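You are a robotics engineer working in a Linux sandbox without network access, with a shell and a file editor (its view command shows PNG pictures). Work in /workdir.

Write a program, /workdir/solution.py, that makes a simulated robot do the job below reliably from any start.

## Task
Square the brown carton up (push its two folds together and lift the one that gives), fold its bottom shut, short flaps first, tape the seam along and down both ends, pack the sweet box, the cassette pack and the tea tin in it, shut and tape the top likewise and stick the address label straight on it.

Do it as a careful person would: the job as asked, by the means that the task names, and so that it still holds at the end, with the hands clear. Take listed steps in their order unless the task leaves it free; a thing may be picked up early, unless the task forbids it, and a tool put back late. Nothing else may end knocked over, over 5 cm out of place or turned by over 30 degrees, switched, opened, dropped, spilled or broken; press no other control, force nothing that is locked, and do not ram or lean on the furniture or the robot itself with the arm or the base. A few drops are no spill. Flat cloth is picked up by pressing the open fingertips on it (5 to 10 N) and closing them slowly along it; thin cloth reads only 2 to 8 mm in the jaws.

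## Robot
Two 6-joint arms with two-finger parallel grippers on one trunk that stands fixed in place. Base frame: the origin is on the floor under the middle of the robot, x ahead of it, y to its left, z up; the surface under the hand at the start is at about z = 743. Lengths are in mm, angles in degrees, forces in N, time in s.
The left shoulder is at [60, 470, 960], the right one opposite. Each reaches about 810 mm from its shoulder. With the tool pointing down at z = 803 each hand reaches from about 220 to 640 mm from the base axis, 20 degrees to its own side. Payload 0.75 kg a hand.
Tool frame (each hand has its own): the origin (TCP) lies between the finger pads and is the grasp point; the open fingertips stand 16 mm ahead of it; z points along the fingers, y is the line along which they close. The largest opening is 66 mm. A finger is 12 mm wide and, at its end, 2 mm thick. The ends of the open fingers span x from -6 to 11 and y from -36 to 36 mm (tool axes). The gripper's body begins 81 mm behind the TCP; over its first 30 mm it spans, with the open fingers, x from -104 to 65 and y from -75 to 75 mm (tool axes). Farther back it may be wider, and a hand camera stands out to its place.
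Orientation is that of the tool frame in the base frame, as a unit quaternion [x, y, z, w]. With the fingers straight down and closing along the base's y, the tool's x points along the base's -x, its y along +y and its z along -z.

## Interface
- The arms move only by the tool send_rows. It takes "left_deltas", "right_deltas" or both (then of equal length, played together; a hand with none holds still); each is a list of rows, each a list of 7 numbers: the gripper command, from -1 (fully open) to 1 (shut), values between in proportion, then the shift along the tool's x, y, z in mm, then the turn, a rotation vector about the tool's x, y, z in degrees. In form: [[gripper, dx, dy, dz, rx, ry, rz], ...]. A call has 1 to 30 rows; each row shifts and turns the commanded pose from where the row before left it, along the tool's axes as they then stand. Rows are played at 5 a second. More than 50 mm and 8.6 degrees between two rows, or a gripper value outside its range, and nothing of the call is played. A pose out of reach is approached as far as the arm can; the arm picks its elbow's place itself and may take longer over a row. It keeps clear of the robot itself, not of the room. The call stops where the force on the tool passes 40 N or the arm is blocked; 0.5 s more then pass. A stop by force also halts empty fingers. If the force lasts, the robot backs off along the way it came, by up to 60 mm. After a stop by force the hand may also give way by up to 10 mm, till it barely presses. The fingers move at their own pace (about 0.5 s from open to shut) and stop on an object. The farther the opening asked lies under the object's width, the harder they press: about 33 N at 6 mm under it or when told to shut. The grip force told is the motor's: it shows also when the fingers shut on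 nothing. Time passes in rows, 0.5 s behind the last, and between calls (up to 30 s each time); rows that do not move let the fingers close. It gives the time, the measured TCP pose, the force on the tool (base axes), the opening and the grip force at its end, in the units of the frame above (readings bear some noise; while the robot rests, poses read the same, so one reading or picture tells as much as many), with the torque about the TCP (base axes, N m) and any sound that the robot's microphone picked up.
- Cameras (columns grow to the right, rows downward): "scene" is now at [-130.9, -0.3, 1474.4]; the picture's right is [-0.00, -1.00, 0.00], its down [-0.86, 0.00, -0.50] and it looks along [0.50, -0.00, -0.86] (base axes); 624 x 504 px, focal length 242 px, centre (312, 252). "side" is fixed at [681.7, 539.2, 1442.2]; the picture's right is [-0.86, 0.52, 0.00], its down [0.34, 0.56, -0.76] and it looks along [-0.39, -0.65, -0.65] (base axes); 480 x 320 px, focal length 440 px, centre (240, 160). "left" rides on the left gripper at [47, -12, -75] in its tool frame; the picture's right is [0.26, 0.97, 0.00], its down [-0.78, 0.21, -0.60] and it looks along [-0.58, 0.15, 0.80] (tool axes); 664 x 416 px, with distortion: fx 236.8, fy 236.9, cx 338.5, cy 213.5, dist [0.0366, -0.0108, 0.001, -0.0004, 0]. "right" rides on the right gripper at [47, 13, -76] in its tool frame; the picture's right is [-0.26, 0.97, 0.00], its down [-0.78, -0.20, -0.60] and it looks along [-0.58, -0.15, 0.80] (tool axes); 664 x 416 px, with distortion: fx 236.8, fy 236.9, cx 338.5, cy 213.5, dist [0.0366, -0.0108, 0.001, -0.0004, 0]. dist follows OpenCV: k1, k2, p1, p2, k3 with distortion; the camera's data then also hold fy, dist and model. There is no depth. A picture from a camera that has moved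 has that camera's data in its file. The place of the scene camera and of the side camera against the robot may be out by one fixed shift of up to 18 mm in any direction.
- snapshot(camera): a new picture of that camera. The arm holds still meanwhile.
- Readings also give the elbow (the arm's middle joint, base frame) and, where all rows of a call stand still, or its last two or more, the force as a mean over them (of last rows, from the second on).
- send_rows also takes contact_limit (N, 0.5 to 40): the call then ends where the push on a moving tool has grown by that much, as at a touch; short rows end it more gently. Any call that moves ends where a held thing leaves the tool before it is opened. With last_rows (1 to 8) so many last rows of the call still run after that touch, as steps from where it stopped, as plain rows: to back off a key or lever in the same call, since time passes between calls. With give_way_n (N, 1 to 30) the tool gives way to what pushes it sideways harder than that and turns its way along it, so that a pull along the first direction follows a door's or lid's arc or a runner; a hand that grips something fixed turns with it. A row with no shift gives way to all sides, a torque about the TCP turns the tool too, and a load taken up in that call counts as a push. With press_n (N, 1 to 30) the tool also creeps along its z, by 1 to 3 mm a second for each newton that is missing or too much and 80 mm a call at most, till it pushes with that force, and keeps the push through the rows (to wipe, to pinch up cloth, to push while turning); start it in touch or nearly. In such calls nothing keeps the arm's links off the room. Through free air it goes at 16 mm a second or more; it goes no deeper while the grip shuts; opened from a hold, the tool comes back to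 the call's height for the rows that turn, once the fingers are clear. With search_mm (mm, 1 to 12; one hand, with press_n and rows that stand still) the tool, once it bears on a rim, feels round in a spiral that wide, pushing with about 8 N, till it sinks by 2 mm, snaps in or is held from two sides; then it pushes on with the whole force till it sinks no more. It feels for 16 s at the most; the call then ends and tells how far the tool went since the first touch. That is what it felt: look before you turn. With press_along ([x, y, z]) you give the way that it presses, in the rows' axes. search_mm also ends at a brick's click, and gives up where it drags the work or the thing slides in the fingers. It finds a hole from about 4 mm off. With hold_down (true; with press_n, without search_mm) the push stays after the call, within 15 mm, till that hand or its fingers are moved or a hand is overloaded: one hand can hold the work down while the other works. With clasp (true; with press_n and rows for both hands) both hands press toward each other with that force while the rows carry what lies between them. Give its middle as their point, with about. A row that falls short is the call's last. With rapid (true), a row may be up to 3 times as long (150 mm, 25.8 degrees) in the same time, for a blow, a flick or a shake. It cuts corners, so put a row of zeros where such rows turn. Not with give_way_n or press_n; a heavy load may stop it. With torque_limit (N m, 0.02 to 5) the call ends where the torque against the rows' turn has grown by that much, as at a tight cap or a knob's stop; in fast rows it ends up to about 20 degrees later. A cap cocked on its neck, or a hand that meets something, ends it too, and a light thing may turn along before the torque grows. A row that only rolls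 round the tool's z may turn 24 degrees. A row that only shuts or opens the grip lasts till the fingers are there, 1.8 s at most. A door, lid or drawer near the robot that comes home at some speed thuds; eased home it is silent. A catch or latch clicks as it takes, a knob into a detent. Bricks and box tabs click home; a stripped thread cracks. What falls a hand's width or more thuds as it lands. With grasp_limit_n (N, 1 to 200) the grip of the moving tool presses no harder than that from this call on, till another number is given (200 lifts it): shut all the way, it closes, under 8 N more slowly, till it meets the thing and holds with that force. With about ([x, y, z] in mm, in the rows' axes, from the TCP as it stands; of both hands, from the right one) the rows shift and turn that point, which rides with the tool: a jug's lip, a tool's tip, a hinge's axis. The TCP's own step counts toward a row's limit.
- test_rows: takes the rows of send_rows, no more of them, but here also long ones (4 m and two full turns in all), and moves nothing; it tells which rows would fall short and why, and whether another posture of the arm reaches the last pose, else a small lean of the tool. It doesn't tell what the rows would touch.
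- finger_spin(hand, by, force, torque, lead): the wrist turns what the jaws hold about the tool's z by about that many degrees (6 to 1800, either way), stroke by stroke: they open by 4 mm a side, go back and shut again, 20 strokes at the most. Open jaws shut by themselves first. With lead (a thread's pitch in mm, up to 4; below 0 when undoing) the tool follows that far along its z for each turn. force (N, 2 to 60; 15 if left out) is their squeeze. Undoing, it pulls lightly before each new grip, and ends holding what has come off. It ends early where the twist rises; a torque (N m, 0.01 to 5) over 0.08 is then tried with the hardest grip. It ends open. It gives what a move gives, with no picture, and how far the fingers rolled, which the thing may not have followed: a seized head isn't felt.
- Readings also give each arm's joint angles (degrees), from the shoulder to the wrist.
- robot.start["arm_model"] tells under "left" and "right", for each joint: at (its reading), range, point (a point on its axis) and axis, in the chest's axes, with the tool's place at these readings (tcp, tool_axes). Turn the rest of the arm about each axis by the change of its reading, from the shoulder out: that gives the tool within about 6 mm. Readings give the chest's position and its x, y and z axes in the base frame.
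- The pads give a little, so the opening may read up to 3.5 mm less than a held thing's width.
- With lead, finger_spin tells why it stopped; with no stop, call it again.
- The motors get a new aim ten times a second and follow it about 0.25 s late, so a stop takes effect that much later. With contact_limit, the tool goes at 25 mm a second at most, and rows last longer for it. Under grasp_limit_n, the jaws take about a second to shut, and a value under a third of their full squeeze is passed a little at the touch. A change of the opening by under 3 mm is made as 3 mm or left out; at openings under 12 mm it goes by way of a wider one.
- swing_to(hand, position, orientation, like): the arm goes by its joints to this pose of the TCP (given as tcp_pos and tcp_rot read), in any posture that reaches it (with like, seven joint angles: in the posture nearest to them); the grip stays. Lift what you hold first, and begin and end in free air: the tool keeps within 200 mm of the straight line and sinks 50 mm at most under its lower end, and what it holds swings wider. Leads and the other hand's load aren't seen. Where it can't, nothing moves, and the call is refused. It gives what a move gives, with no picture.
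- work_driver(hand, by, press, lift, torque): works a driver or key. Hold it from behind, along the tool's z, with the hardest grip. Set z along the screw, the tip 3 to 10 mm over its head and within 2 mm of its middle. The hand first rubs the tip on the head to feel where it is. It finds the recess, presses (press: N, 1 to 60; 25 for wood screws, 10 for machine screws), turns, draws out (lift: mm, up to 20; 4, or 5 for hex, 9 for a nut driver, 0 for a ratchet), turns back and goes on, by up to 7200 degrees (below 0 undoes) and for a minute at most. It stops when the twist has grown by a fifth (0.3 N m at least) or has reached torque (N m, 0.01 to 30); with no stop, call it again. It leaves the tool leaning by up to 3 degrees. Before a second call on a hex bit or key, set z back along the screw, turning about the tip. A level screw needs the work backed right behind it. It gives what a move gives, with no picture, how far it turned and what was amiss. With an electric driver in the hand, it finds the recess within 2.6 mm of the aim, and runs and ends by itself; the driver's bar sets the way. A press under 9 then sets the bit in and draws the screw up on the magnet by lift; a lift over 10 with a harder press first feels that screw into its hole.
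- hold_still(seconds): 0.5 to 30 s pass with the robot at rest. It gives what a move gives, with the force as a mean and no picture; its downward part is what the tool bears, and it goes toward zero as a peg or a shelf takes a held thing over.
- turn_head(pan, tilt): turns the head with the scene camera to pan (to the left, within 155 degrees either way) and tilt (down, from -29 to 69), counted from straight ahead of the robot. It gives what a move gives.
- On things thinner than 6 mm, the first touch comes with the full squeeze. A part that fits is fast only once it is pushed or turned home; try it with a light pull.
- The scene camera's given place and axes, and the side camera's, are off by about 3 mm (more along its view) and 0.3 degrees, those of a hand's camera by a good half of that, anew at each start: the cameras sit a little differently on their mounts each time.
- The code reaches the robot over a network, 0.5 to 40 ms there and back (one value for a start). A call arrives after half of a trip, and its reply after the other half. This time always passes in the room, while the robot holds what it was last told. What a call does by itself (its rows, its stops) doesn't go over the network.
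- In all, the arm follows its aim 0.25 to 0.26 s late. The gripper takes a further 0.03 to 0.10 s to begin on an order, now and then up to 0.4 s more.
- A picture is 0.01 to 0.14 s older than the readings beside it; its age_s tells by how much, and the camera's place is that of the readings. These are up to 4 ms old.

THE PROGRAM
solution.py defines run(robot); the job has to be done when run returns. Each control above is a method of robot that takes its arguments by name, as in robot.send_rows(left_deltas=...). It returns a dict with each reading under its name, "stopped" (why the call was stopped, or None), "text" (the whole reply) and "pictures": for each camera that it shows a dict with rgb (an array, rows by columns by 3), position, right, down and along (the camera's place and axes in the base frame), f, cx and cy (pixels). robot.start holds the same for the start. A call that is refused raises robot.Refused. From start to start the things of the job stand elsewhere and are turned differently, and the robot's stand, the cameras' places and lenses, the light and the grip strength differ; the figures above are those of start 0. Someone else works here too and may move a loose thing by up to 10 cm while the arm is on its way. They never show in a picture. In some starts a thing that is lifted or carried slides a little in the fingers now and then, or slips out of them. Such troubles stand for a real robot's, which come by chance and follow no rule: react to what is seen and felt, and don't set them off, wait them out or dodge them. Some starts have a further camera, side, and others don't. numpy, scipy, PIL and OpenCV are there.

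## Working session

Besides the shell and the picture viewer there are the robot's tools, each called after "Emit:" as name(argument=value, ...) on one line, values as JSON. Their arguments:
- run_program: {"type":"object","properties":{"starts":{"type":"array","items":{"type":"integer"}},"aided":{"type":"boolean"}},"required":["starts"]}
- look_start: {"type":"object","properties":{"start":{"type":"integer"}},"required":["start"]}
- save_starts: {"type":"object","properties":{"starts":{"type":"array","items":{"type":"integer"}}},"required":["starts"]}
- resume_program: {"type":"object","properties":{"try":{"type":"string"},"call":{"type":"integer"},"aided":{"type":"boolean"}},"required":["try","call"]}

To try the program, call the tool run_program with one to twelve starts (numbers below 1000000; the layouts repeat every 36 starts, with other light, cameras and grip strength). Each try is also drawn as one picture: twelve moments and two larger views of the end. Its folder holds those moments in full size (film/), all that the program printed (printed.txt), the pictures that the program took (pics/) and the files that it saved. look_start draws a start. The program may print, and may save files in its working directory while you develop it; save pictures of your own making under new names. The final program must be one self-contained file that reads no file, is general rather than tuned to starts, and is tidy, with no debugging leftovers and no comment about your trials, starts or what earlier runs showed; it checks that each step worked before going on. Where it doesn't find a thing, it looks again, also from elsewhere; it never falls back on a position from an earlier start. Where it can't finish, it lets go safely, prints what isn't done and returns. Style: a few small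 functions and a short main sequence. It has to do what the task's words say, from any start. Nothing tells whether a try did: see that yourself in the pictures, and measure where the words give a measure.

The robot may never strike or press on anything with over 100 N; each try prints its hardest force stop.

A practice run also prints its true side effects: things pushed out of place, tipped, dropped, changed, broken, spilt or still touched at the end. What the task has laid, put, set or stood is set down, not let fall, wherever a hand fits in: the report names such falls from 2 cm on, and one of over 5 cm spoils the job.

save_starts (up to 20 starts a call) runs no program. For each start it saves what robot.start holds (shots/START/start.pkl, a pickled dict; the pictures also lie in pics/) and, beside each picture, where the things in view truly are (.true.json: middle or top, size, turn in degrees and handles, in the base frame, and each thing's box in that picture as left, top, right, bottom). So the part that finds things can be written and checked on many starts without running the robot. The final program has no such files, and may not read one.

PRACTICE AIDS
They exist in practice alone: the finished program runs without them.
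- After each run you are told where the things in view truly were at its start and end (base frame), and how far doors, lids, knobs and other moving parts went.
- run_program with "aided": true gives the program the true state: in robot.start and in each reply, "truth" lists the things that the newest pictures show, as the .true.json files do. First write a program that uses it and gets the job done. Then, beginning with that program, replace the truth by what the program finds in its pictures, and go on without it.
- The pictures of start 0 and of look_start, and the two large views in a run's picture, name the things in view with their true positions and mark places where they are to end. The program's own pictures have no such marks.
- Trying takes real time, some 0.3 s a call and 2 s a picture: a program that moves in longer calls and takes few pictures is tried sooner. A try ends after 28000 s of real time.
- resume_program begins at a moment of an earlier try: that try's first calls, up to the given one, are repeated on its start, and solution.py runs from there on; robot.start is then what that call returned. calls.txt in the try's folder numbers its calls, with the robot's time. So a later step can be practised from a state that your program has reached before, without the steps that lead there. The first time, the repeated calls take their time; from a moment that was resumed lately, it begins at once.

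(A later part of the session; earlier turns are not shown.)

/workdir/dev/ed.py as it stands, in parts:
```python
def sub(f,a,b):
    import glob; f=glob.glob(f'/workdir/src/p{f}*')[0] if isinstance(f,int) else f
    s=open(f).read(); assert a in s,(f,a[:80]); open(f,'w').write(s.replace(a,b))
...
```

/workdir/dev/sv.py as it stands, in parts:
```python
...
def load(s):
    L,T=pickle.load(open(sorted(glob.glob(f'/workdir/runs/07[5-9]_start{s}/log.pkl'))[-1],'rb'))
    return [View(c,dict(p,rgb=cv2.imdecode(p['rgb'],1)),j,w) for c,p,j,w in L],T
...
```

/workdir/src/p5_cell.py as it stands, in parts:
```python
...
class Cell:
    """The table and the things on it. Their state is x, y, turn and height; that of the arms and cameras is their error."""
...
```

```bash
cd /workdir && cat src/p8_steps.py src/p9_main.py
```

```text
# ---------------------------------------------------------------- the steps of the job


def moved(paths, shift):
    return {hand: {leg: [aim._replace(T=shift @ aim.T) for aim in aims] for leg, aims in path.items()} for hand, path in paths.items()}


def both(paths, hands=SIDE):
    """The same kind of path for either hand."""
    return {hand: lambda T, hand=hand: paths(T, hand) for hand in hands}


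class Job:
    def __init__(self, robot):
        self.cell = Cell(robot)
        self.arms, self.state = self.cell.arms, self.cell.state

    def reach(self, hand, paths, but, above=0, alone=False):
        """Choose a path and take the hand to its start, or so high above it. If it works alone, the other one makes way."""
        rating, postures, path = self.arms.choose(hand, paths, self.cell.obstacles("table", *but), self.arms[hand].load)
        if rating < -6:
            raise Failed(f"the {hand} hand does not get at the {but[0]}")
        if alone and self.arms.room(hand, postures, [])[0].min() < MARGIN:
            self.park(OTHER[hand])
        self.arms.travel(hand, shifted(hand, postures[0], UP * above), next(iter(path.values()))[0].width)
        return path

    def approach(self, name, above=0, **ways):
        """Take the hands to a thing and look at it from there. Each way gives a hand's paths for a pose of the thing."""
        for _ in range(3):
            before, paths = self.cell.frame(name), {}
            for hand, way in ways.items():
                paths[hand] = self.reach(hand, way(before), [name], above, not (paths or self.arms[OTHER[hand]].force.any()))
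            self.cell.locate(name, *ways)
            if steps(before, self.cell.frame(name), 12, 5) == 1:
                return moved(paths, self.cell.frame(name) @ inv(before))
        raise Failed(f"the {name} is not where it was seen")

    def expect(self, name, place, length=15, angle=6):
        """Check that a thing has come to lie where it was taken."""
        self.state[name] = np.array((*place, 0)[:4], float)
        self.cell.locate(name, *SIDE)
        return steps(self.cell.spot(place), self.cell.spot(self.state[name]), length, angle) == 1

    def rise(self, hand, height=80, step=20):
        self.arms.swing(hand, [shifted(hand, self.arms[hand].q, UP * height * share) for share in (0.4, 1)], step)

    def sink(self, hand, T):
        posture = self.arms[hand].posture(T)
        self.arms.swing(hand, [shifted(hand, posture, UP * height) for height in (65, 30, 0)], 12)

    def park(self, *hands):
        for hand in hands:
            self.arms.travel(hand, PARK)

    def feel(self, hand):
        """Look how a hand holds its load."""
        self.cell.locate_held(hand)
        return self.arms[hand].load.grip

    def pick(self, hand, name, grip):
        """Lift a thing. The tape gun is held loosely at first, so that its handle comes to lean on the gripper."""
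        path = self.approach(name, 70, **{hand: lambda T: pick_paths(name, T, grip)})[hand]
        self.sink(hand, path["at"][0].T)
        self.arms.grip(hand, GOODS[name][1] - 15 if name in GOODS else 0, grasp_limit_n=200 if name in GOODS else 12)
        self.arms[hand].load = load_of(name, grip if name in GOODS else GUN_HELD)
        self.rise(hand, 100, 15)
        if name not in GOODS:
            self.arms.grip(hand, 0, grasp_limit_n=200)

    def put(self, hand, place):
        """Set down what a hand holds."""
        arm = self.arms[hand]
        name, grip = arm.load[:2]

        def resting(grip):
            return self.cell.spot(place) @ (pose(grip[:3, 3], GUN_GRIP[:3, :3]) if name == "tape gun" else grip)

        self.reach(hand, [{"at": [Aim(resting(grip))]}], [name], 65)
        self.sink(hand, raised(resting(self.feel(hand)), -1))
        arm.load, self.state[name], self.cell.toppled[name] = NO_LOAD, np.array((*place, 0)[:4], float), False
        self.arms.grip(hand, jaws_for(name))
        self.rise(hand)
        self.cell.locate(name, hand)

    def shelving(self, name, spot):
        """The best way to take one of the goods to a spot on the plate: its rating, the hand, the grip and the place."""
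        cell, arms = self.cell, self.arms

        def rated(lean, hand, azimuth):
            grip, parts = goods_grip(name, azimuth, lean), cell.obstacles("table", name)
            places = [(*spot, turned, PLATE_TOP - self.state["table"][3]) for turned in (0, 180, 30, -30, 150, 210)]
            putting, place = best_of((arms.rate(hand, {"at": [Aim(cell.spot(place) @ grip, width=66)]}, parts)[0], place) for place in places)
            return min(putting, arms.choose(hand, pick_paths(name, cell.frame(name), grip), parts)[0]), name, hand, grip, place

        leans = (55, 62) if cell.toppled.get(name) else (0, 20, -20, 35, -35)
        return best_of(itertools.starmap(rated, itertools.product(leans, SIDE, (0, 180))), 6)

    def shelve(self):
        """Move one of the goods to a free spot on the plate: of those that are not there yet, the one that is easiest to get at."""
        places = {name: self.state[name][:2] for name in GOODS if name in self.state}
        waiting = [name for name, place in places.items() if norm(SHELF - place).min() > 30 or self.cell.toppled.get(name)]

        def free_spot(name):
            return max(SHELF, key=lambda spot: min([70, *[norm(places[other] - spot) for other in places if other != name]]))

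        if waiting:
            _, name, hand, grip, place = max((self.shelving(name, free_spot(name)) for name in waiting), key=first)
            self.park(OTHER[hand])
            self.pick(hand, name, grip)
            self.put(hand, place)

    def shove_gun(self, place):
        self.cell.locate("tape gun", "right")
        if steps(self.cell.frame("tape gun"), self.cell.spot(place), 18, 9) > 1:
            paths = self.approach("tape gun", right=lambda G: shove_paths(G, self.cell.spot(place)))
            self.arms.follow(paths, touch=10)
            self.arms.grip("right", 0)
            self.arms.follow(paths, carry=12)
            self.arms.grip("right", 56)
            self.arms.follow(paths, leave=15)
            if not self.expect("tape gun", place, 18, 9):
                raise Failed("the tape gun is not in place")

    def drag(self, place):
        """Draw the flat carton to where it can be squared, and turn it there."""
        goal = self.cell.spot(place)
        for _ in range(4):
            if steps(self.floor(), goal, 14, 5) == 1:
                return
            halfway = unturned(self.floor(), goal)
            hands, end = (["right"], halfway) if steps(self.floor(), halfway, 30, 1) > 1 else (SIDE, goal)
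            beyond = end @ turn(UP * 3 * np.sign(round(rotvec(inv(self.floor()) @ end)[2])))
            paths = self.approach("carton", **both(lambda _, hand: drag_paths(self.floor(), beyond, hand, end is halfway), hands))
            self.arms.follow(paths, near=12, touch=6, carry=10, leave=15)
            self.expect("carton", (*end[:2, 3], heading(end[:3, 0])))

    def floor(self):
        return self.cell.spot(self.state["carton"])

    def square(self):
        arms, state = self.arms, self.state

        def span():
            return norm(np.subtract(*[apply(arms[hand].tool, paths[hand]["pop"][0].point) for hand in SIDE]))

        for grasp in ((14, 11), (14, 13), (17, 9), (20, 11)):
            paths = self.approach("carton", **both(lambda _, hand: square_paths(self.floor(), hand, *grasp)))
            arms.follow(paths, near=10, touch=6)
            flat = span()
            arms.follow(paths, pop=8, start=10)
            if span() < flat - 9:
                break
            arms.move(10, **{hand: (path["near"] + path["touch"] + path["start"])[::-1] for hand, path in paths.items()})
        else:
            raise Failed("neither fold gives")
        arms.follow(paths, lift=12, press=4, leave=20, over=10)
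        arms.wait(8)
        arms.follow(paths, back=10)
        state["square"][0] = 89
        state["carton"][:2] += 25 * self.floor()[:2, 0]
        self.cell.locate("carton", *SIDE)
        if abs(state["square"][0] - 90) > 15:
            raise Failed("the carton does not stay square")

    def roll(self, angle, place):
        """Stand the carton up by a quarter turn, or turn it over."""
        paths = self.approach("carton", **both(lambda B, hand: roll_paths(B, self.cell.spot(place), angle, hand)))
        self.arms.follow(paths, touch=12, carry=22, leave=12)
        self.cell.lying, self.cell.flipped, self.cell.taped, self.state["flaps"] = False, angle == -180, False, np.zeros(4)
        self.expect("carton", place)

    def slide(self, place):
        for _ in range(3):
            goal = self.cell.spot(place)
            paths = self.approach("carton", **both(lambda B, hand: slide_paths([B, goal @ inv(self.floor()) @ B], hand)))
            self.arms.follow(paths, touch=12, carry=20, leave=12)
            if self.expect("carton", place):
                return
        raise Failed("the carton does not follow the hands")

    def check_flaps(self, flaps, angles, share):
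        before = self.state["flaps"].copy()
        self.state["flaps"][flaps] = angles
        self.cell.track_flaps(self.cell.locate("carton", *SIDE), before)
        if (self.state["flaps"][flaps] / angles).min() < share:
            raise Failed("the flaps do not stay folded")

    def fold(self, ways):
        """Both hands fold some flaps and hold them for the card to set."""
        paths = self.approach("carton", **both(lambda B, hand: ways(B, hand, self.state["flaps"])))
        self.arms.follow(paths, fold=10)
        self.arms.wait(3)
        return paths

    def bend(self, ways, flaps, angles):
        """Fold some flaps so that they come to rest at about these angles."""
        self.arms.follow(self.fold(ways), leave=15)
        self.check_flaps(flaps, angles, 0.6)

    def shut(self):
        """Fold the long flaps. The left hand takes both of them over and stays on the seam."""
        self.arms.move(15, left=self.fold(fold_paths)["left"]["leave"])
        self.state["flaps"][LONG] = 88, 45
        self.arms.follow(self.approach("carton", left=lambda B: [hold_path(B)]), hold=10)
        self.rise("right")
        self.check_flaps(LONG, 88, 0.85)

    def bring(self, name, grip, path):
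        """The right hand fetches a thing to the start of its path on the carton. Gives that path for the thing as it is held."""
        self.pick("right", name, grip)
        self.approach("carton", right=lambda B: [path(B, self.arms["right"].load.grip)])
        return path(self.cell.frame("carton"), self.feel("right"))

    def tape(self, rest):
        """Shut the long flaps, run the gun up one end, along the seam and down the other end, and lay it down."""
        arms = self.arms
        self.shut()
        paths = {"right": self.attempt(["right"], self.bring, "tape gun", GUN_GRIP, tape_path), "left": hold_path(self.cell.frame("carton"))}
        arms.heard = ""
        arms.follow(paths, near=10, up=5, aside=12, along=7, down=4, cut=8)
        longest = max(strip.count("rip") for strip in arms.heard.split("snap"))
        self.attempt(["right"], self.lay_down, rest)
        self.rise("left")
        if longest < 7:
            raise Failed("the tape was not heard to unroll all the way")
        self.cell.taped, self.state["square"][0] = True, 90

    def lay_down(self, place):
        if not self.arms["right"].load.name:
            self.pick("right", "tape gun", GUN_GRIP)
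        self.put("right", place)

    def pack(self, name):
        arms, cell = self.arms, self.cell
        if not self.packed(name):
            self.shelve()
            self.park("left")
            B, parts = cell.frame("carton"), cell.obstacles("table", "carton")
            _, grip = best_of((arms.rate("right", pack_path(B, name, grip), parts)[0], grip) for grip in packing_grips(name))
            paths = {"right": self.bring(name, grip, lambda B, grip: pack_path(B, name, grip))}
            arms.follow(paths, lower=12)
            T, arms["right"].load = cell.frame(name), NO_LOAD
            self.state[name] = np.array([*T[:2, 3], heading(T[:3, 0]), 8])
            arms.grip("right", GOODS[name][1] + 8)
            arms.follow(paths, leave=20)
            cell.locate(name, "right")
        if not self.packed(name):
            raise Lost(name)
        del self.state[name]

    def packed(self, name):
        return (np.abs(apply(inv(self.cell.frame("carton")), self.cell.frame(name)[:3, 3]))[:2] < HINGE).all()

    def label(self):
        """One hand peels the label and lays it on a long flap; the other one presses it on."""
        arms, cell = self.arms, self.cell
        B = cell.frame("carton")
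        parts = [*cell.obstacles("table", "carton"), block(B, (-END, -FLANK, -LID), (END, FLANK, LID - 16))]

        def rated(R, hands):
            peeling = arms.rate(hands[0], peel_path(cell.frame("feeder"), R), cell.obstacles("table", "feeder"))[0]
            places = [pose((0, 36 * side, LID), rot(UP * turned)) for side in (-1, 1) for turned in (-90, 90)]
            laying, L = max(((min(arms.rate(hands[0], lay_path(B @ L, R), parts)[0],
                                  arms.choose(hands[1], smooth_paths(B @ L), parts[:-1])[0]), L) for L in places), key=first)
            return min(peeling, laying), R, hands, L

        _, R, (hand, other), L = best_of(itertools.starmap(rated, itertools.product(label_grips(), itertools.permutations(SIDE))), 4)
        paths = self.approach("feeder", **{hand: lambda F: [peel_path(F, R)]})
        arms.follow(paths, near=6, touch=6)
        arms.grip(hand, 0)
        arms.follow(paths, lift=6)
        paths = self.approach("carton", **{hand: lambda B: [lay_path(B @ L, R)]})
        arms.follow(paths, lay=7)
        paths[other] = self.reach(other, smooth_paths(cell.frame("carton") @ L), ["carton"])
        arms.follow(paths, press=8, leave=6, dab=8)

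    def let_go(self, hands):
        """Get the hands clear and put back what they hold, as far as that goes."""
        def put_back(hand):
            if self.arms[hand].load.name:
                self.put(hand, self.state[self.arms[hand].load.name])

        for action, hand in itertools.product((self.arms.ease, self.rise, put_back, self.park), hands):
            with contextlib.suppress(Failed):
                action(hand)

    def attempt(self, hands, step, *arguments):
        """Try a step a few times. After a failure these hands get clear, and what is lost is looked for."""
        for tries_left in (3, 2, 1, 0):
            try:
                return step(*arguments)
            except Failed as failure:
                self.let_go(hands)
                if not tries_left:
                    raise
                if isinstance(failure, Lost):
                    self.cell.recover(failure.name, "right")
# ---------------------------------------------------------------- the job


def sequence(job):
    """The steps in their order: what each is for, and how it is done."""
    yield "finding the things", job.cell.survey
    plan = Plan(job.cell)
    for _ in GOODS:
        yield "making room", job.shelve
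    yield "making room", job.shove_gun, plan.gun
    yield "making room", job.drag, plan.square
    yield "squaring the carton", job.square
    yield "standing it up", job.roll, -90, plan.square
    yield "shutting its bottom", job.bend, tuck_paths, SHORT, 90
    yield "shutting its bottom", job.slide, plan.tape
    yield "taping its bottom", job.tape, plan.gun
    yield "turning it over", job.slide, plan.square
    yield "turning it over", job.roll, -180, plan.square
    yield "packing it", job.slide, plan.tape
    yield "packing it", job.bend, flare_paths, LONG, -60
    for name in GOODS:
        yield f"packing the {name}", job.pack, name
    yield "shutting its top", job.bend, shut_paths, [*SHORT, FAR], (88, 88, 40)
    yield "taping its top", job.tape, plan.gun
    yield "putting the tape gun back", job.shove_gun, plan.home
    yield "labelling it", job.label
    yield "taking the hands away", job.park, *SIDE


def run(robot):
    job = Job(robot)
    for purpose, *step in sequence(job):
        try:
            job.attempt(SIDE, *step)
        except Failed as failure:
            print(f"Not done: {purpose}, and all that follows it ({failure}).")
            return
```

```bash
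cd /workdir && cat dev/harness.py dev/shim.py dev/truth.py dev/dog.py; cat outs; cat dall; cat dev/dry2.py
```

```text
import base64,copy
STAMP=[0]; LOG=[]; VIEWS=[]
def fresh(n0): return {k:t for k,t in R.T.items() if t['n']>n0}
def cstate(C): return dict(state=copy.deepcopy(C.state),**{k:copy.deepcopy(v) for k,v in C.__dict__.items() if k not in('state','arms','robot')})
_snap=Cell.snap
def snap(C,c):
    v=_snap(C,c); VIEWS.append((c,dict(v.picture,rgb=cv2.imencode('.jpg',v.rgb,[1,96,cv2.IMWRITE_JPEG_SAMPLING_FACTOR,0x111111])[1]),v.joints,v.widths)); return v
Cell.snap=snap
def loads(C): return {h:(C.arms[h].load.name,C.arms[h].load.grip) for h in SIDE}
def keep(**k): LOG.append(0); pickle.dump(dict(k,views=VIEWS[:],step=STAMP[0],call=R.n,loads=loads(J.cell)),open(f'obs{len(LOG):03d}.pkl','wb')); VIEWS.clear()
_loc,_held,_sur=Cell.locate,Cell.locate_held,Cell.survey
def survey(C):
    _sur(C); keep(kind='survey',T=R.T,after=cstate(C))
    E={n:[(C.state[k]-v)[:3] for k,v in true_state(C,R.T,n).items() if k==n] for n in THINGS}
    print(' dz',f(C.state['table'][3]-R.T['sweet box']['foot_top_z'][0],1),*[n[:4]+f(e) for n,e in E.items() if np.abs(e).max(initial=0)>3.5])
def locate(C,n,*h,**k):
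    n0=R.n; VIEWS.clear(); before=cstate(C); trouble=None; out=None
    try: out=_loc(C,n,*h,**k)
    except Failed as e: trouble=e
    T=fresh(n0); ts=true_state(C,T,n) if T else {}; keep(kind='locate',name=n,kw=k,before=before,after=cstate(C),T=T,true=ts)
    E={k:C.state[k]-v for k,v in ts.items()}; bad=any(abs(e[:2 if n=='tea tin' else 4]).max()>(20 if k=='flaps' else 12) for k,e in E.items() if not(k=='flaps' and C.taped)); mv=norm(C.state[n][:2]-before['state'][n][:2])
    if mv>25: print(f'[o{len(LOG)} {n[:4]} moved {mv:.0f}]',end=' ')
    if VERB or bad or trouble: print(f'  o{len(LOG)}',n[:5],*[f(v[:3] if k==n else v) for k,v in ts.items()],*(['err',*map(f,E.values())] if bad and TRUTH<2 else []),trouble or '')
    if TRUTH>1 or TRUTH and (bad or trouble): C.state.update(ts)
    elif trouble: raise trouble
    return out
def held(C,h):
    n,g=C.arms[h].load[:2]; n0=R.n; VIEWS.clear(); before=cstate(C); _held(C,h); G=C.arms[h].load.grip; T=fresh(n0); t=true_grip(C,T,h,n,G); keep(kind='held',name=n,hand=h,grip=g,got=G,before=before,T=T,true=t)
    p=ROLLER if n=='tape gun' else UP*20; e=apply(inv(G),p)-apply(inv(t),p); d=apply(inv(G),p)-apply(inv(g),p)
    if norm(e)>9 or norm(d)>12: print(f'  o{len(LOG)} held',n[:5],'slid',f(d),'err',f(e),end=' ')
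Cell.locate,Cell.locate_held,Cell.survey=locate,held,survey
_rec=Cell.recover
def recover(C,n,h):
    n0=R.n; VIEWS.clear(); before=cstate(C)
    try: _rec(C,n,h)
    finally: T=fresh(n0); t=T.get(TN.get(n,n),{}); keep(kind='seek',name=n,before=before,T=T,true={}); print(f'  o{len(LOG)} sought',n[:5],f(C.state[n]),C.toppled.get(n),*[t.get(k,'') for k in('centre','yaw','tilt')])
Cell.recover=recover
_tf=Cell.track_flaps
def tf(C,V,b):
    a=C.state['flaps'].copy(); _tf(C,V,b)
    if np.abs(a-C.state['flaps']).max()>15: print('[flaps',f(a),f(C.state['flaps']),end='] ')
Cell.track_flaps=tf
def mark(J,*tag):
    x=[R.T.get('left wall',{}).get('now')]; a=J.arms['right']
    if a.load.name=='tape gun':
        g=true_grip(J.cell,R.T,'right','tape gun',a.load.grip); C=J.cell; B=C.spot(true_state(C,fresh(R.n-1),'carton')['carton'])@inv(J.floor())@C.frame('carton'); x=['rol',f(apply(inv(B)@a.tool@inv(g),ROLLER)-UP*LID),R.T['red tape gun']['tilt'],f(g[:3,3]),a.opening]
    print(' m',*tag,R.n,*[f(R.last[h+'_wrist_force'])+f((J.arms[h].tool-J.arms[h].aim)[:3,3]) for h in SIDE],*x)
Job.mark=mark
_lg=Job.let_go
def let_go(J,hs):
    import sys; e=sys.exc_info()[1]; print('FAILED',str(e)[:70],*[fr.name for fr in traceback.extract_tb(e.__traceback__)][1:4]); J.cell.snap('scene'); FAILS.append(0)
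    if len(FAILS)>MAXF: raise KeyError('too many failures')
    _lg(J,hs)
Job.let_go=let_go; FAILS=[]
_call=Arms.call; JL=[]
def call(A,c,**k):
    r=_call(A,c,**k)
    for h in SIDE:
        a=A[h]
        if h+'_deltas' in k: JL.append((h,R.n,STAMP[0],a.load.weight,norm(a.force),a.sent,a.joints,a.meant,a.way,False))
    return r
Arms.call=call
_le=Arms.learn
def learn(A,*hs):
    for h in hs: a=A[h]; JL.append((h,R.n,STAMP[0],a.load.weight,norm(a.force),a.sent,a.joints,a.meant,a.way,True))
    _le(A,*hs)
Arms.learn=learn
_fo=Arms.follow
def follow(A,paths,**legs):
    for k,v in legs.items():
        if STAMP[0] in FILM:
            P={h:p[k] for h,p in paths.items() if k in p}; n=len([*P.values()][0])
            for i in range(0,n,EVERY):
                A.move(v,**{h:p[i:i+EVERY] for h,p in P.items()}); n0=R.n; R.snapshot(camera='side' if SIDECAM else 'scene'); A['right'].load.name or print(*map(f,true_state(J.cell,fresh(n0),'carton').values()),end=''); mark(J,k,i)
            if k=='near': A.learn(*P)
            continue
        _fo(A,paths,**{k:v})
        if STAMP[0] in MARK: mark(J,k)
Arms.follow=follow
_Plan=Plan
def Plan(C):
    global PLAN
    if CK: PLAN=_Plan.__new__(_Plan); PLAN.__dict__.update(CK['plan'],cell=C)
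    else: PLAN=_Plan(C); print(' plan',*[f'g{a:.0f}{f(g)} s{b:.0f}{f(q)} t{c:.0f}{f(t)}' for a,g,b,q,c,t in PLAN.log[-1:]])
    return PLAN
_seq=sequence
def sequence(job):
    global J
    J=job; C=job.cell
    if CK:
        C.state.update(CK['cell'].pop('state')); C.__dict__.update(CK['cell']); job.__dict__.update(CK['job'])
        for h in SIDE:
            a=job.arms[h]; a.__dict__.update(CK[h]); a.load=Load(*a.load)
    for i,step in enumerate(_seq(job)):
        if CK and i<CK['i']: continue
        if i>=STOP: return
        STAMP[0]=i; print(f'{i}:{step[1].__name__}@{R.n+(CK["n"] if CK else 0)}',end=' ')
        if i: pickle.dump(dict(i=i,n=R.n+(CK['n'] if CK else 0),cell=cstate(C),job={k:v for k,v in job.__dict__.items() if k not in('cell','arms','state')},plan={k:v for k,v in PLAN.__dict__.items() if k!='cell'},**{h:{k:tuple(v) if k=='load' else v for k,v in job.arms[h].__dict__.items() if k!='state'} for h in SIDE}),open(f'ck{i}.pkl','wb'))
        yield step
_run=globals().get('run')
def run(robot):
    global R,SIDECAM
    try: robot.snapshot(camera='side'); SIDECAM=True
    except Exception: SIDECAM=False
    R=Rec(robot); R.n=int(SIDECAM); t0=time.process_time()
    try:
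        if _run: _run(R)
        else:
            for what,step,*a in sequence(Job(R)): step(*a)
    except Failed as e: print('FAILED',e,[fr.name for fr in traceback.extract_tb(e.__traceback__)][1:])
    except Exception as e: print(repr(e),[(x.name,x.lineno) for x in traceback.extract_tb(e.__traceback__)][-4:])
    R.snapshot(camera='scene'); SIDECAM and R.snapshot(camera='side'); R.turn_head(pan=150,tilt=0); R.snapshot(camera='scene')
    pickle.dump(JL,open('joints.pkl','wb')); print('cpu',round(time.process_time()-t0),'t',R.last.get('t'))
# ---- dev only
import builtins, pickle, time, traceback
np.set_printoptions(precision=1, suppress=True, linewidth=190)
OUT=open('out.txt','w')
def print(*a,**k): builtins.print(*a,**k,file=OUT,flush=True)
class Rec:
    def __init__(s,r): s.r=r; s.start=r.start; s.Refused=r.Refused; s.T={}; s.n=0; s.last=r.start; s.pics=[]; s.note(r.start)
    def note(s,rep):
        for t in rep.get('truth') or []: s.T[t['name'].replace('brown carton ','')]=dict(t,n=s.n)
        for l in rep['text'].split('\n'):
            if 'heard' in l or 'out of reach' in l or 'clear' in l: print(f'[{s.n}',l.replace('heard: ','')[:100],end='] ')
        if rep['stopped']: print('   !!',s.n,rep['stopped'][:85],rep.get('left_wrist_force'),rep.get('right_wrist_force'))
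        if 'left_width' in rep: s.last=rep
    def __getattr__(s,k):
        def f(**kw):
            s.n+=1
            try: rep=getattr(s.r,k)(**kw)
            except s.Refused as e: print(f'[{s.n} refused',str(e)[:60],end='] '); raise
            s.note(rep)
            return rep
        return f
TN={'tape gun':'red tape gun','feeder':'label feeder','carton':'brown carton'}
def f(a,d=0): return '('+' '.join(f'{x+0:.{d}f}'.replace('-0','0') if abs(x)<.5 and not d else f'{x:.{d}f}' for x in np.ravel(a))+')'
def true_state(C,T,n):
    S=C.state
    if n!='carton':
        t=T.get(TN.get(n,n))
        if t is None: return {}
        a=S[n][2]+wrap(t['yaw']-S[n][2],180 if n in GOODS else 360)*(n!='tea tin')
        return {n:np.array([*t['centre'][:2],a,S[n][3]])}
    from scipy.optimize import least_squares
    o={}; sq=next((180-T[k]['now'] if k=='back wall' else T[k]['now'] for k in('left wall','right wall','back wall') if k in T),S['square'][0])
    e,W=('top',('back','right','front','left')) if C.flipped else ('bottom',('front','right','back','left'))
    o['square']=np.array([180-sq if C.flipped else sq]); o['flaps']=np.array([T.get(f'{k} {e} flap',{'now':a})['now'] for k,a in zip(W,S['flaps'])],float)
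    keep=S['carton'],S['square']; S['square']=o['square']
    def res(p):
        S['carton']=np.array([*p,0]); r=[(p-keep[0][:3])*.003]
        for k,(w,l,h) in zip(W,carton_walls(C.frame('carton'),S['square'][0])):
            t=T.get('brown carton' if k=='front' else k+' wall')
            if t: r.append((w[:3,3]-t['centre'])[:2])
            for ee in('top','bottom'):
                t=T.get(f'{k} {ee} flap')
                if t: r.append((apply(w,UP*h*(1 if ee==e else -1))-t['pivot'])[:2]); r.append([20*np.dot(np.cross(w[:3,0],t['axis']),UP)])
        return np.concatenate(r)
    s=least_squares(res,keep[0][:3]); S['carton'],S['square']=keep; o['carton']=np.array([*s.x,0])
    if abs(s.fun).max()>5: print('   truth misfit',f(abs(s.fun).max()))
    return o
def true_grip(C,T,h,n,g):
    t=T.get(TN.get(n,n))
    if t is None: return g
    tool=C.arms[h].tool
    if n!='tape gun':
        G=inv(g); G[:3,3]+=apply(inv(tool),t['centre'])-apply(G,UP*GOODS[n][2]/2); return inv(G)
    c,k=apply(inv(tool),[t['centre'],t['handles'][0]]); x=unit((c-k)*[1,0,1]); G=np.column_stack([x,-Y,np.cross(x,-Y)])
    y=np.degrees(np.arcsin(-(c-k)[1]/94.6))-10.7; return inv(pose(c,G@rot(UP*y))@pose(-UP*29))
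import threading as _th, os as _os
_dog=_th.Timer(900,lambda:_os._exit(3)); _dog.daemon=True; _dog.start()
#!/bin/bash
cd /workdir; N=${1:-$(ls -dt runs/* | head -1 | xargs basename | cut -c1-3)}
for d in $(ls -dv runs/${N}_*); do echo "== $(basename $d)"; cat $d/out.txt | cut -c1-${W:-400}; done; date
#!/bin/bash
export OMP_NUM_THREADS=1; cd /workdir; (timeout 560 python3 dev/dry2.py $(seq 0 9) $(seq 11 17) > /tmp/a.txt 2>&1 &  timeout 560 python3 dev/dry2.py $(seq 18 35) > /tmp/b.txt 2>&1; wait); cat /tmp/a.txt /tmp/b.txt | tr -d "'" | cut -c1-190
# dry2.py layouts... : the whole job on a perfect fake robot
exec(open('/workdir/dev/sv.py').read())
import traceback,os
class Fake:
    Refused=KeyError
    def __init__(s,n): s.start=pickle.load(open(f'/workdir/shots/{n}/start.pkl','rb')); s.t=0; s.n=0; s.p=0
    def __getattr__(s,k):
        def g(**kw):
            r=dict(text='',stopped=None); s.n+=1; s.t+=.5+.2*max(len(kw.get(h+'_deltas',[])) for h in SIDE)
            for h in SIDE:
                for row in kw.get(h+'_deltas',[]): assert norm(row[1:4])<=50 and norm(row[4:])<=8.6,row
                a=J.arms[h]; P=forward(h,a.meant); r.update({h+'_joint angles':np.insert(a.meant,2,0),h+'_width':a.width,h+'_tcp_pos':P[:3,3],h+'_tcp_rot':Rotation.from_matrix(P[:3,:3]).as_quat()})
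            return r
        return g
def survey(C):
    for h in SIDE: C.arms.travel(h,PARK,66)
    S=pickle.load(open(f'/workdir/dev/st/L{s}.pkl','rb')); S.pop('size',0); C.state.update(S); C.wood=BROWN
def feel(J,h):
    a=J.arms[h]; R.p+=2
    if a.load.name=='tape gun': a.load=load_of('tape gun',GUN_HELD)
    return a.load.grip
def locate(C,n,*h,**k): R.p+=1+len(h)
Cell.survey=survey; Cell.locate=locate; Job.feel=feel; Job.mark=lambda *a:0; Job.check=lambda *a:0
_P=Plan
def Plan(C):
    p=f'/tmp/plan{s}.pkl'
    if os.environ.get('FRESH') or not os.path.exists(p): P=_P(C); P.cell=None; pickle.dump(P.__dict__,open(p,'wb'))
    P=_P.__new__(_P); P.__dict__=pickle.load(open(p,'rb')); P.cell=C; notes.append(f(max(P.log,key=lambda l:min(l[::2]))[::2])); return P
_r=Job.reach
def reach(J,h,paths,but,*above):
    paths=list(paths); k=J.arms.choose(h,paths,J.cell.obstacles('table',*but),J.arms[h].load)[0]
    if k<0: notes.append(f'{step.__name__}/{h[0]}:{k:.0f}')
    return _r(J,h,paths,but,*above)
Job.reach=reach
for s in map(int,sys.argv[1:]):
    R=Fake(s); J=Job(R); t0=time.time(); notes=[]
    try:
        for i,(what,step,*a) in enumerate(sequence(J)): step(*a)
        print(s,'ok',*notes,round(time.time()-t0),flush=True)
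    except Failed as e: print(s,'FAIL',i,step.__name__,e,*notes,[fr.name+str(fr.lineno) for fr in traceback.extract_tb(e.__traceback__) if 'p8' in fr.filename],flush=True)
```

```bash
cd /workdir && cat dev/ed.py && python3 - <<'E'
import sys; sys.path.insert(0,'dev')
from ed import *
sub('dev/dry2.py',"h+'_width':a.width,","h+'_width':a.width+12*bool(a.load.name),")
sub('dev/dry2.py',"Cell.survey=survey;","Cell.track_flaps=lambda *a:0; Cell.survey=survey;")
sub('dev/dry2.py',"r=dict(text='',","r=dict(text='heard rip rip rip',")
E
cd /workdir && FRESH=1 timeout 570 ./dall
```

```text
def sub(f,a,b):
    import glob; f=glob.glob(f'/workdir/src/p{f}*')[0] if isinstance(f,int) else f
    s=open(f).read(); assert a in s,(f,a[:80]); open(f,'w').write(s.replace(a,b))
def cut(f,a,b,new):
    import glob; f=glob.glob(f'/workdir/src/p{f}*')[0] if isinstance(f,int) else f
    s=open(f).read(); i=s.index(a); j=len(s) if b is None else s.index(b,i+1); open(f,'w').write(s[:i]+new+s[j:])
0 ok (5 6 6) 16
1 ok (11 5 8) shelve/l:-4 label/l:-1 13
2 ok (11 6 8) 9
3 ok (11 3 -2) slide/l:-0 25
4 ok (11 5 5) shelve/r:-1 14
5 ok (11 6 5) 9
6 ok (10 6 5) shelve/l:-4 11
7 ok (10 6 7) 12
8 ok (6 6 4) label/l:-4 16
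9 ok (11 -2 -1) shelve/r:-1 tape/l:-1 18
11 ok (11 4 8) 10
12 FAIL 3 shelve the right hand does not get at the sweet box (8 6 6) shelve/r:-5 shelve/r:-7 [shelve111, put79, reach22]
13 ok (6 6 8) shelve/l:-4 10
14 ok (11 4 4) shelve/l:-4 10
15 FAIL 21 label the right hand does not get at the feeder (11 6 -4) shelve/r:-1 label/r:-8 [label269, approach33, reach22]
16 ok (6 6 8) 13
17 ok (11 6 7) 14
18 ok (4 5 8) 13
19 ok (11 6 8) 10
20 ok (7 6 8) 9
21 ok (11 -5 -3) shelve/r:-1 square/l:-4 32
22 ok (3 6 2) 12
23 ok (11 5 4) shelve/r:-1 shelve/r:-1 10
24 ok (10 6 7) 9
25 ok (3 6 8) 13
26 ok (11 6 5) shelve/r:-1 16
27 ok (11 2 7) label/l:-2 13
28 ok (11 6 6) 13
29 ok (11 6 8) shelve/r:-1 9
30 ok (11 6 6) 9
31 ok (11 3 -2) shelve/r:-1 29
32 ok (11 2 8) 9
33 ok (11 6 6) shelve/l:-4 10
34 ok (11 6 4) 16
35 ok (6 6 8) 10
```

```bash
cd /workdir && ./mk TRUTH=0 MAXF=5
```

```text
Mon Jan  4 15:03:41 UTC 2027
```

Emit:
run_program(starts=[0,7,8,11,17], aided=true)

```text
start 0: the program ran to its end; ended at 921 s after 458 calls; force stops 0; side effects: pc tapes broken; picture: runs/090_start0/film.png
truly, at the start (base frame, mm): brown carton middle [287.0, -198.0, 744.0], turned -100.0 degrees; sweet box middle [368.0, -5.0, 761.0], turned -19.0 degrees; brown carton inside top [241.0, -189.0, 821.0], turned -100.0 degrees; cassette pack middle [385.0, 96.0, 778.0], turned -13.0 degrees; tea tin middle [399.0, 199.0, 778.0], turned 161.0 degrees; address label middle [524.0, -9.0, 818.0], turned -82.0 degrees; brown carton front top flap middle [377.0, -214.0, 744.0], turned to 0.0 degrees (shut 90.0, open 0.0); brown carton left top flap middle [380.0, -179.0, 751.0], turned to 0.0 degrees (shut 90.0, open 0.0); brown carton back top flap middle [350.0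, -361.0, 754.0], turned to 0.0 degrees (shut 90.0, open 0.0); brown carton left wall middle [294.0, -163.0, 751.0], turned to 2.0 degrees (shut 90.0, open 0.0); brown carton back wall middle [260.0, -345.0, 754.0], turned to 178.0 degrees (shut 90.0, open 0.0); label feeder middle [562.0, -3.0, 780.0], turned -82.0 degrees; brown carton left bottom flap middle [208.0, -147.0, 751.0], turned to 0.0 degrees (shut 90.0, open 0.0); brown carton front bottom flap middle [198.0, -181.0, 744.0], turned to 0.0 degrees (shut 90.0, open 0.0); brown carton back bottom flap middle [171.0, -329.0, 754.0], turned to 0.0 degrees (shut 90.0, open 0.0); brown carton leaflet middle [665.0, -411.0, 875.0], turned -97.0 degrees
truly, at the end (base frame, mm): brown carton middle [383.0, -93.0, 798.0], turned -14.0 degrees; sweet box middle [337.0, -140.0, 768.0], turned -4.0 degrees; address label middle [524.0, -9.0, 818.0], turned -82.0 degrees; brown carton back top flap middle [335.0, -273.0, 869.0], turned to -60.9 degrees (shut 90.0, open 0.0); red tape gun middle [375.0, -632.0, 772.0], turned 2.0 degrees; brown carton back wall middle [344.0, -241.0, 798.0], turned to 89.5 degrees (shut 90.0, open 0.0); brown carton right top flap middle [438.0, -186.0, 863.0], turned to 65.5 degrees (shut 90.0, open 0.0); brown carton left top flap middle [286.0, -148.0, 867.0], turned to 57.6 degrees (shut 90.0, open 0.0); brown carton leaflet middle [665.0, -411.0, 875.0], turned -97.0 degrees; brown carton right wall middle [472.0, -195.0, 798.0], turned to 90.5 degrees (shut 90.0, open 0.0)
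truly, parts that move: brown carton front top flap turns from 90 (shut) to 0 (open) degrees: 0 at the start, -102.1 to 37.5 on the way, 5 at the end; brown carton left top flap turns from 90 (shut) to 0 (open) degrees: 0 at the start, 0 to 100.7 on the way, 57.6 at the end; brown carton back top flap turns from 90 (shut) to 0 (open) degrees: 0 at the start, -108.4 to 2 on the way, -60.9 at the end; brown carton left wall turns from 90 (shut) to 0 (open) degrees: 2 at the start, 2 to 135 on the way, 90.5 at the end; brown carton back wall turns from 90 (shut) to 0 (open) degrees: 178 at the start, 45 to 178 on the way, 89.5 at the end; brown carton left bottom flap turns from 90 (shut) to 0 (open) degrees: 0 at the start, 0 to 150 on the way, 89.8 at the end; brown carton front bottom flap turns from 90 (shut) to 0 (open) degrees: 0 at the start, 0 to 90.4 on the way, 90.1 at the end; brown carton back bottom flap turns from 90 (shut) to 0 (open) degrees: 0 at the start, 0 to 90.4 on the way, 90.1 at the end

start 7: the program ran to its end; ended at 1067 s after 505 calls; force stops 0; side effects: none; picture: runs/090_start7/film.png
truly, at the start (base frame, mm): brown carton middle [487.0, -89.0, 740.0], turned -90.0 degrees; sweet box middle [449.0, 106.0, 757.0], turned -6.0 degrees; brown carton inside top [440.0, -89.0, 817.0], turned -90.0 degrees; cassette pack middle [425.0, 245.0, 774.0], turned 27.0 degrees; tea tin middle [538.0, 209.0, 774.0], turned 133.0 degrees; address label middle [652.0, 129.0, 814.0], turned -65.0 degrees; brown carton back bottom flap middle [395.0, -239.0, 750.0], turned to 0.0 degrees (shut 90.0, open 0.0); brown carton front bottom flap middle [396.0, -89.0, 740.0], turned to 0.0 degrees (shut 90.0, open 0.0); brown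 carton left bottom flap middle [400.0, -54.0, 747.0], turned to 0.0 degrees (shut 90.0, open 0.0); brown carton back wall middle [486.0, -239.0, 750.0], turned to 178.0 degrees (shut 90.0, open 0.0); brown carton left wall middle [487.0, -54.0, 747.0], turned to 2.0 degrees (shut 90.0, open 0.0); brown carton back top flap middle [578.0, -240.0, 750.0], turned to 0.0 degrees (shut 90.0, open 0.0); brown carton front top flap middle [578.0, -90.0, 740.0], turned to 0.0 degrees (shut 90.0, open 0.0); brown carton left top flap middle [574.0, -54.0, 747.0], turned to 0.0 degrees (shut 90.0, open 0.0); red tape gun middle [465.0, -440.0, 768.0], turned 6.0 degrees; label feeder middle [687.0, 145.0, 776.0], turned -65.0 degrees
truly, at the end (base frame, mm): brown carton middle [453.0, -72.0, 794.0], turned -42.0 degrees; address label middle [422.0, -105.0, 849.0], turned -133.0 degrees; red tape gun middle [466.0, -439.0, 768.0], turned 4.0 degrees; brown carton back top flap middle [374.0, -156.0, 847.0], turned to 90.2 degrees (shut 90.0, open 0.0); brown carton back wall middle [348.0, -184.0, 794.0], turned to 89.6 degrees (shut 90.0, open 0.0); brown carton right top flap middle [455.0, -177.0, 843.0], turned to 89.9 degrees (shut 90.0, open 0.0); brown carton right wall middle [483.0, -204.0, 794.0], turned to 90.4 degrees (shut 90.0, open 0.0)
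truly, parts that move: brown carton back bottom flap turns from 90 (shut) to 0 (open) degrees: 0 at the start, -1.5 to 90.6 on the way, 90 at the end; brown carton front bottom flap turns from 90 (shut) to 0 (open) degrees: 0 at the start, -1.5 to 90.7 on the way, 90 at the end; brown carton left bottom flap turns from 90 (shut) to 0 (open) degrees: 0 at the start, 0 to 155.7 on the way, 89.7 at the end; brown carton back wall turns from 90 (shut) to 0 (open) degrees: 178 at the start, 45 to 178 on the way, 89.6 at the end; brown carton left wall turns from 90 (shut) to 0 (open) degrees: 2 at the start, 2 to 135 on the way, 90.4 at the end; brown carton back top flap turns from 90 (shut) to 0 (open) degrees: 0 at the start, -105.1 to 90.3 on the way, 90.2 at the end; brown carton front top flap turns from 90 (shut) to 0 (open) degrees: 0 at the start, -100.4 to 90.3 on the way, 90.3 at the end; brown carton left top flap turns from 90 (shut) to 0 (open) degrees: 0 at the start, 0 to 109.3 on the way, 89.9 at the end

start 8: the program ran to its end; ended at 1063 s after 493 calls; force stops 0; side effects: none; picture: runs/090_start8/film.png
truly, at the start (base frame, mm): brown carton middle [382.0, -237.0, 733.0], turned -111.0 degrees; sweet box middle [455.0, 0.0, 749.0], turned -62.0 degrees; brown carton inside top [338.0, -220.0, 810.0], turned -111.0 degrees; cassette pack middle [407.0, 166.0, 766.0], turned -173.0 degrees; tea tin middle [517.0, 172.0, 766.0], turned 15.0 degrees; address label middle [610.0, -29.0, 806.0], turned -79.0 degrees; brown carton left wall middle [395.0, -205.0, 739.0], turned to 2.0 degrees (shut 90.0, open 0.0); brown carton left bottom flap middle [313.0, -173.0, 739.0], turned to 0.0 degrees (shut 90.0, open 0.0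); brown carton front bottom flap middle [297.0, -204.0, 733.0], turned to 0.0 degrees (shut 90.0, open 0.0); brown carton left top flap middle [476.0, -236.0, 739.0], turned to 0.0 degrees (shut 90.0, open 0.0); brown carton front top flap middle [467.0, -270.0, 733.0], turned to 0.0 degrees (shut 90.0, open 0.0); brown carton back wall middle [328.0, -377.0, 742.0], turned to 178.0 degrees (shut 90.0, open 0.0); brown carton back bottom flap middle [243.0, -344.0, 742.0], turned to 0.0 degrees (shut 90.0, open 0.0); brown carton back top flap middle [413.0, -410.0, 742.0], turned to 0.0 degrees (shut 90.0, open 0.0); label feeder middle [647.0, -22.0, 769.0], turned -79.0 degrees
truly, at the end (base frame, mm): brown carton middle [453.0, -99.0, 786.0], turned -53.0 degrees; address label middle [420.0, -125.0, 841.0], turned -144.0 degrees; red tape gun middle [430.0, -640.0, 760.0], turned -18.0 degrees; brown carton right top flap middle [436.0, -203.0, 835.0], turned to 89.9 degrees (shut 90.0, open 0.0); brown carton back top flap middle [359.0, -167.0, 839.0], turned to 90.2 degrees (shut 90.0, open 0.0); brown carton right wall middle [459.0, -234.0, 786.0], turned to 90.9 degrees (shut 90.0, open 0.0); brown carton back wall middle [329.0, -191.0, 786.0], turned to 89.1 degrees (shut 90.0, open 0.0)
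truly, parts that move: brown carton left wall turns from 90 (shut) to 0 (open) degrees: 2 at the start, 2 to 135 on the way, 90.9 at the end; brown carton left bottom flap turns from 90 (shut) to 0 (open) degrees: 0 at the start, 0 to 145.5 on the way, 89.7 at the end; brown carton front bottom flap turns from 90 (shut) to 0 (open) degrees: 0 at the start, -0.5 to 90.6 on the way, 90 at the end; brown carton left top flap turns from 90 (shut) to 0 (open) degrees: 0 at the start, 0 to 109.7 on the way, 89.9 at the end; brown carton front top flap turns from 90 (shut) to 0 (open) degrees: 0 at the start, -93.8 to 90.3 on the way, 90.2 at the end; brown carton back wall turns from 90 (shut) to 0 (open) degrees: 178 at the start, 45 to 178 on the way, 89.1 at the end; brown carton back bottom flap turns from 90 (shut) to 0 (open) degrees: 0 at the start, -1.5 to 90.5 on the way, 90 at the end; brown carton back top flap turns from 90 (shut) to 0 (open) degrees: 0 at the start, -110.6 to 90.3 on the way, 90.2 at the end

start 11: the program ran to its end; ended at 919 s after 448 calls; force stops 0; side effects: none; picture: runs/090_start11/film.png
truly, at the start (base frame, mm): brown carton middle [380.0, 9.0, 745.0], turned -91.0 degrees; sweet box middle [442.0, 231.0, 761.0], turned -141.0 degrees; brown carton inside top [333.0, 9.0, 821.0], turned -91.0 degrees; cassette pack middle [306.0, 297.0, 778.0], turned -71.0 degrees; tea tin middle [585.0, 190.0, 778.0], turned 13.0 degrees; address label middle [552.0, 307.0, 818.0], turned -89.0 degrees; brown carton front bottom flap middle [289.0, 10.0, 745.0], turned to 0.0 degrees (shut 90.0, open 0.0); label feeder middle [590.0, 308.0, 780.0], turned -89.0 degrees; brown carton left bottom flap middle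 [293.0, 45.0, 751.0], turned to 0.0 degrees (shut 90.0, open 0.0); brown carton back bottom flap middle [287.0, -140.0, 754.0], turned to 0.0 degrees (shut 90.0, open 0.0); brown carton left wall middle [381.0, 44.0, 751.0], turned to 2.0 degrees (shut 90.0, open 0.0); brown carton back wall middle [378.0, -141.0, 754.0], turned to 178.0 degrees (shut 90.0, open 0.0); brown carton left top flap middle [468.0, 43.0, 751.0], turned to 0.0 degrees (shut 90.0, open 0.0); brown carton front top flap middle [472.0, 8.0, 745.0], turned to 0.0 degrees (shut 90.0, open 0.0); brown carton back top flap middle [470.0, -142.0, 754.0], turned to 0.0 degrees (shut 90.0, open 0.0)
truly, at the end (base frame, mm): brown carton middle [401.0, -8.0, 798.0], turned -10.0 degrees; sweet box middle [359.0, -60.0, 768.0], turned 177.0 degrees; cassette pack middle [349.0, -111.0, 785.0], turned 177.0 degrees; tea tin middle [449.0, -117.0, 785.0], turned 104.0 degrees; address label middle [552.0, 307.0, 818.0], turned -89.0 degrees; brown carton back top flap middle [366.0, -193.0, 868.0], turned to -64.1 degrees (shut 90.0, open 0.0); red tape gun middle [492.0, -341.0, 772.0], turned 27.0 degrees; brown carton back wall middle [372.0, -159.0, 798.0], turned to 88.8 degrees (shut 90.0, open 0.0); label feeder middle [590.0, 308.0, 780.0], turned -89.0 degrees
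truly, parts that move: brown carton front bottom flap turns from 90 (shut) to 0 (open) degrees: 0 at the start, -1.5 to 91.1 on the way, 90.2 at the end; brown carton left bottom flap turns from 90 (shut) to 0 (open) degrees: 0 at the start, 0 to 154.9 on the way, 89.9 at the end; brown carton back bottom flap turns from 90 (shut) to 0 (open) degrees: 0 at the start, -1.5 to 91.1 on the way, 90.2 at the end; brown carton left wall turns from 90 (shut) to 0 (open) degrees: 2 at the start, 2 to 135 on the way, 91.2 at the end; brown carton back wall turns from 90 (shut) to 0 (open) degrees: 178 at the start, 45 to 178 on the way, 88.8 at the end; brown carton left top flap turns from 90 (shut) to 0 (open) degrees: 0 at the start, 0 to 109.3 on the way, 62.3 at the end; brown carton front top flap turns from 90 (shut) to 0 (open) degrees: 0 at the start, -97.8 to 37.5 on the way, 3.9 at the end; brown carton back top flap turns from 90 (shut) to 0 (open) degrees: 0 at the start, -113.7 to 2.4 on the way, -64.1 at the end

start 17: the program ran to its end; ended at 1022 s after 473 calls; force stops 0; side effects: none; picture: runs/090_start17/film.png
truly, at the start (base frame, mm): brown carton middle [461.0, -183.0, 739.0], turned -89.0 degrees; sweet box middle [471.0, 109.0, 755.0], turned -56.0 degrees; brown carton inside top [414.0, -184.0, 815.0], turned -89.0 degrees; cassette pack middle [362.0, 54.0, 772.0], turned 76.0 degrees; tea tin middle [492.0, 245.0, 772.0], turned -9.0 degrees; address label middle [649.0, 89.0, 812.0], turned -73.0 degrees; brown carton left bottom flap middle [373.0, -150.0, 745.0], turned to 0.0 degrees (shut 90.0, open 0.0); brown carton front bottom flap middle [370.0, -185.0, 739.0], turned to 0.0 degrees (shut 90.0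, open 0.0); brown carton left wall middle [460.0, -148.0, 745.0], turned to 2.0 degrees (shut 90.0, open 0.0); brown carton back bottom flap middle [373.0, -335.0, 748.0], turned to 0.0 degrees (shut 90.0, open 0.0); brown carton back wall middle [464.0, -333.0, 748.0], turned to 178.0 degrees (shut 90.0, open 0.0); brown carton left top flap middle [548.0, -146.0, 745.0], turned to 0.0 degrees (shut 90.0, open 0.0); brown carton front top flap middle [552.0, -181.0, 739.0], turned to 0.0 degrees (shut 90.0, open 0.0); brown carton back top flap middle [555.0, -331.0, 748.0], turned to 0.0 degrees (shut 90.0, open 0.0); label feeder middle [685.0, 100.0, 774.0], turned -73.0 degrees
truly, at the end (base frame, mm): address label middle [435.0, -93.0, 847.0], turned -135.0 degrees; brown carton back top flap middle [387.0, -142.0, 845.0], turned to 90.2 degrees (shut 90.0, open 0.0); brown carton back wall middle [361.0, -170.0, 792.0], turned to 90.7 degrees (shut 90.0, open 0.0); brown carton right top flap middle [466.0, -164.0, 841.0], turned to 89.9 degrees (shut 90.0, open 0.0)
truly, parts that move: brown carton left bottom flap turns from 90 (shut) to 0 (open) degrees: 0 at the start, 0 to 151.5 on the way, 89.7 at the end; brown carton front bottom flap turns from 90 (shut) to 0 (open) degrees: 0 at the start, -1.1 to 90.4 on the way, 90 at the end; brown carton left wall turns from 90 (shut) to 0 (open) degrees: 2 at the start, 2 to 135 on the way, 89.3 at the end; brown carton back bottom flap turns from 90 (shut) to 0 (open) degrees: 0 at the start, -1.4 to 90.4 on the way, 90 at the end; brown carton back wall turns from 90 (shut) to 0 (open) degrees: 178 at the start, 45 to 178 on the way, 90.7 at the end; brown carton left top flap turns from 90 (shut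) to 0 (open) degrees: 0 at the start, 0 to 107.1 on the way, 89.9 at the end; brown carton front top flap turns from 90 (shut) to 0 (open) degrees: 0 at the start, -101.9 to 90.3 on the way, 90.2 at the end; brown carton back top flap turns from 90 (shut) to 0 (open) degrees: 0 at the start, -106.9 to 90.3 on the way, 90.2 at the end
```

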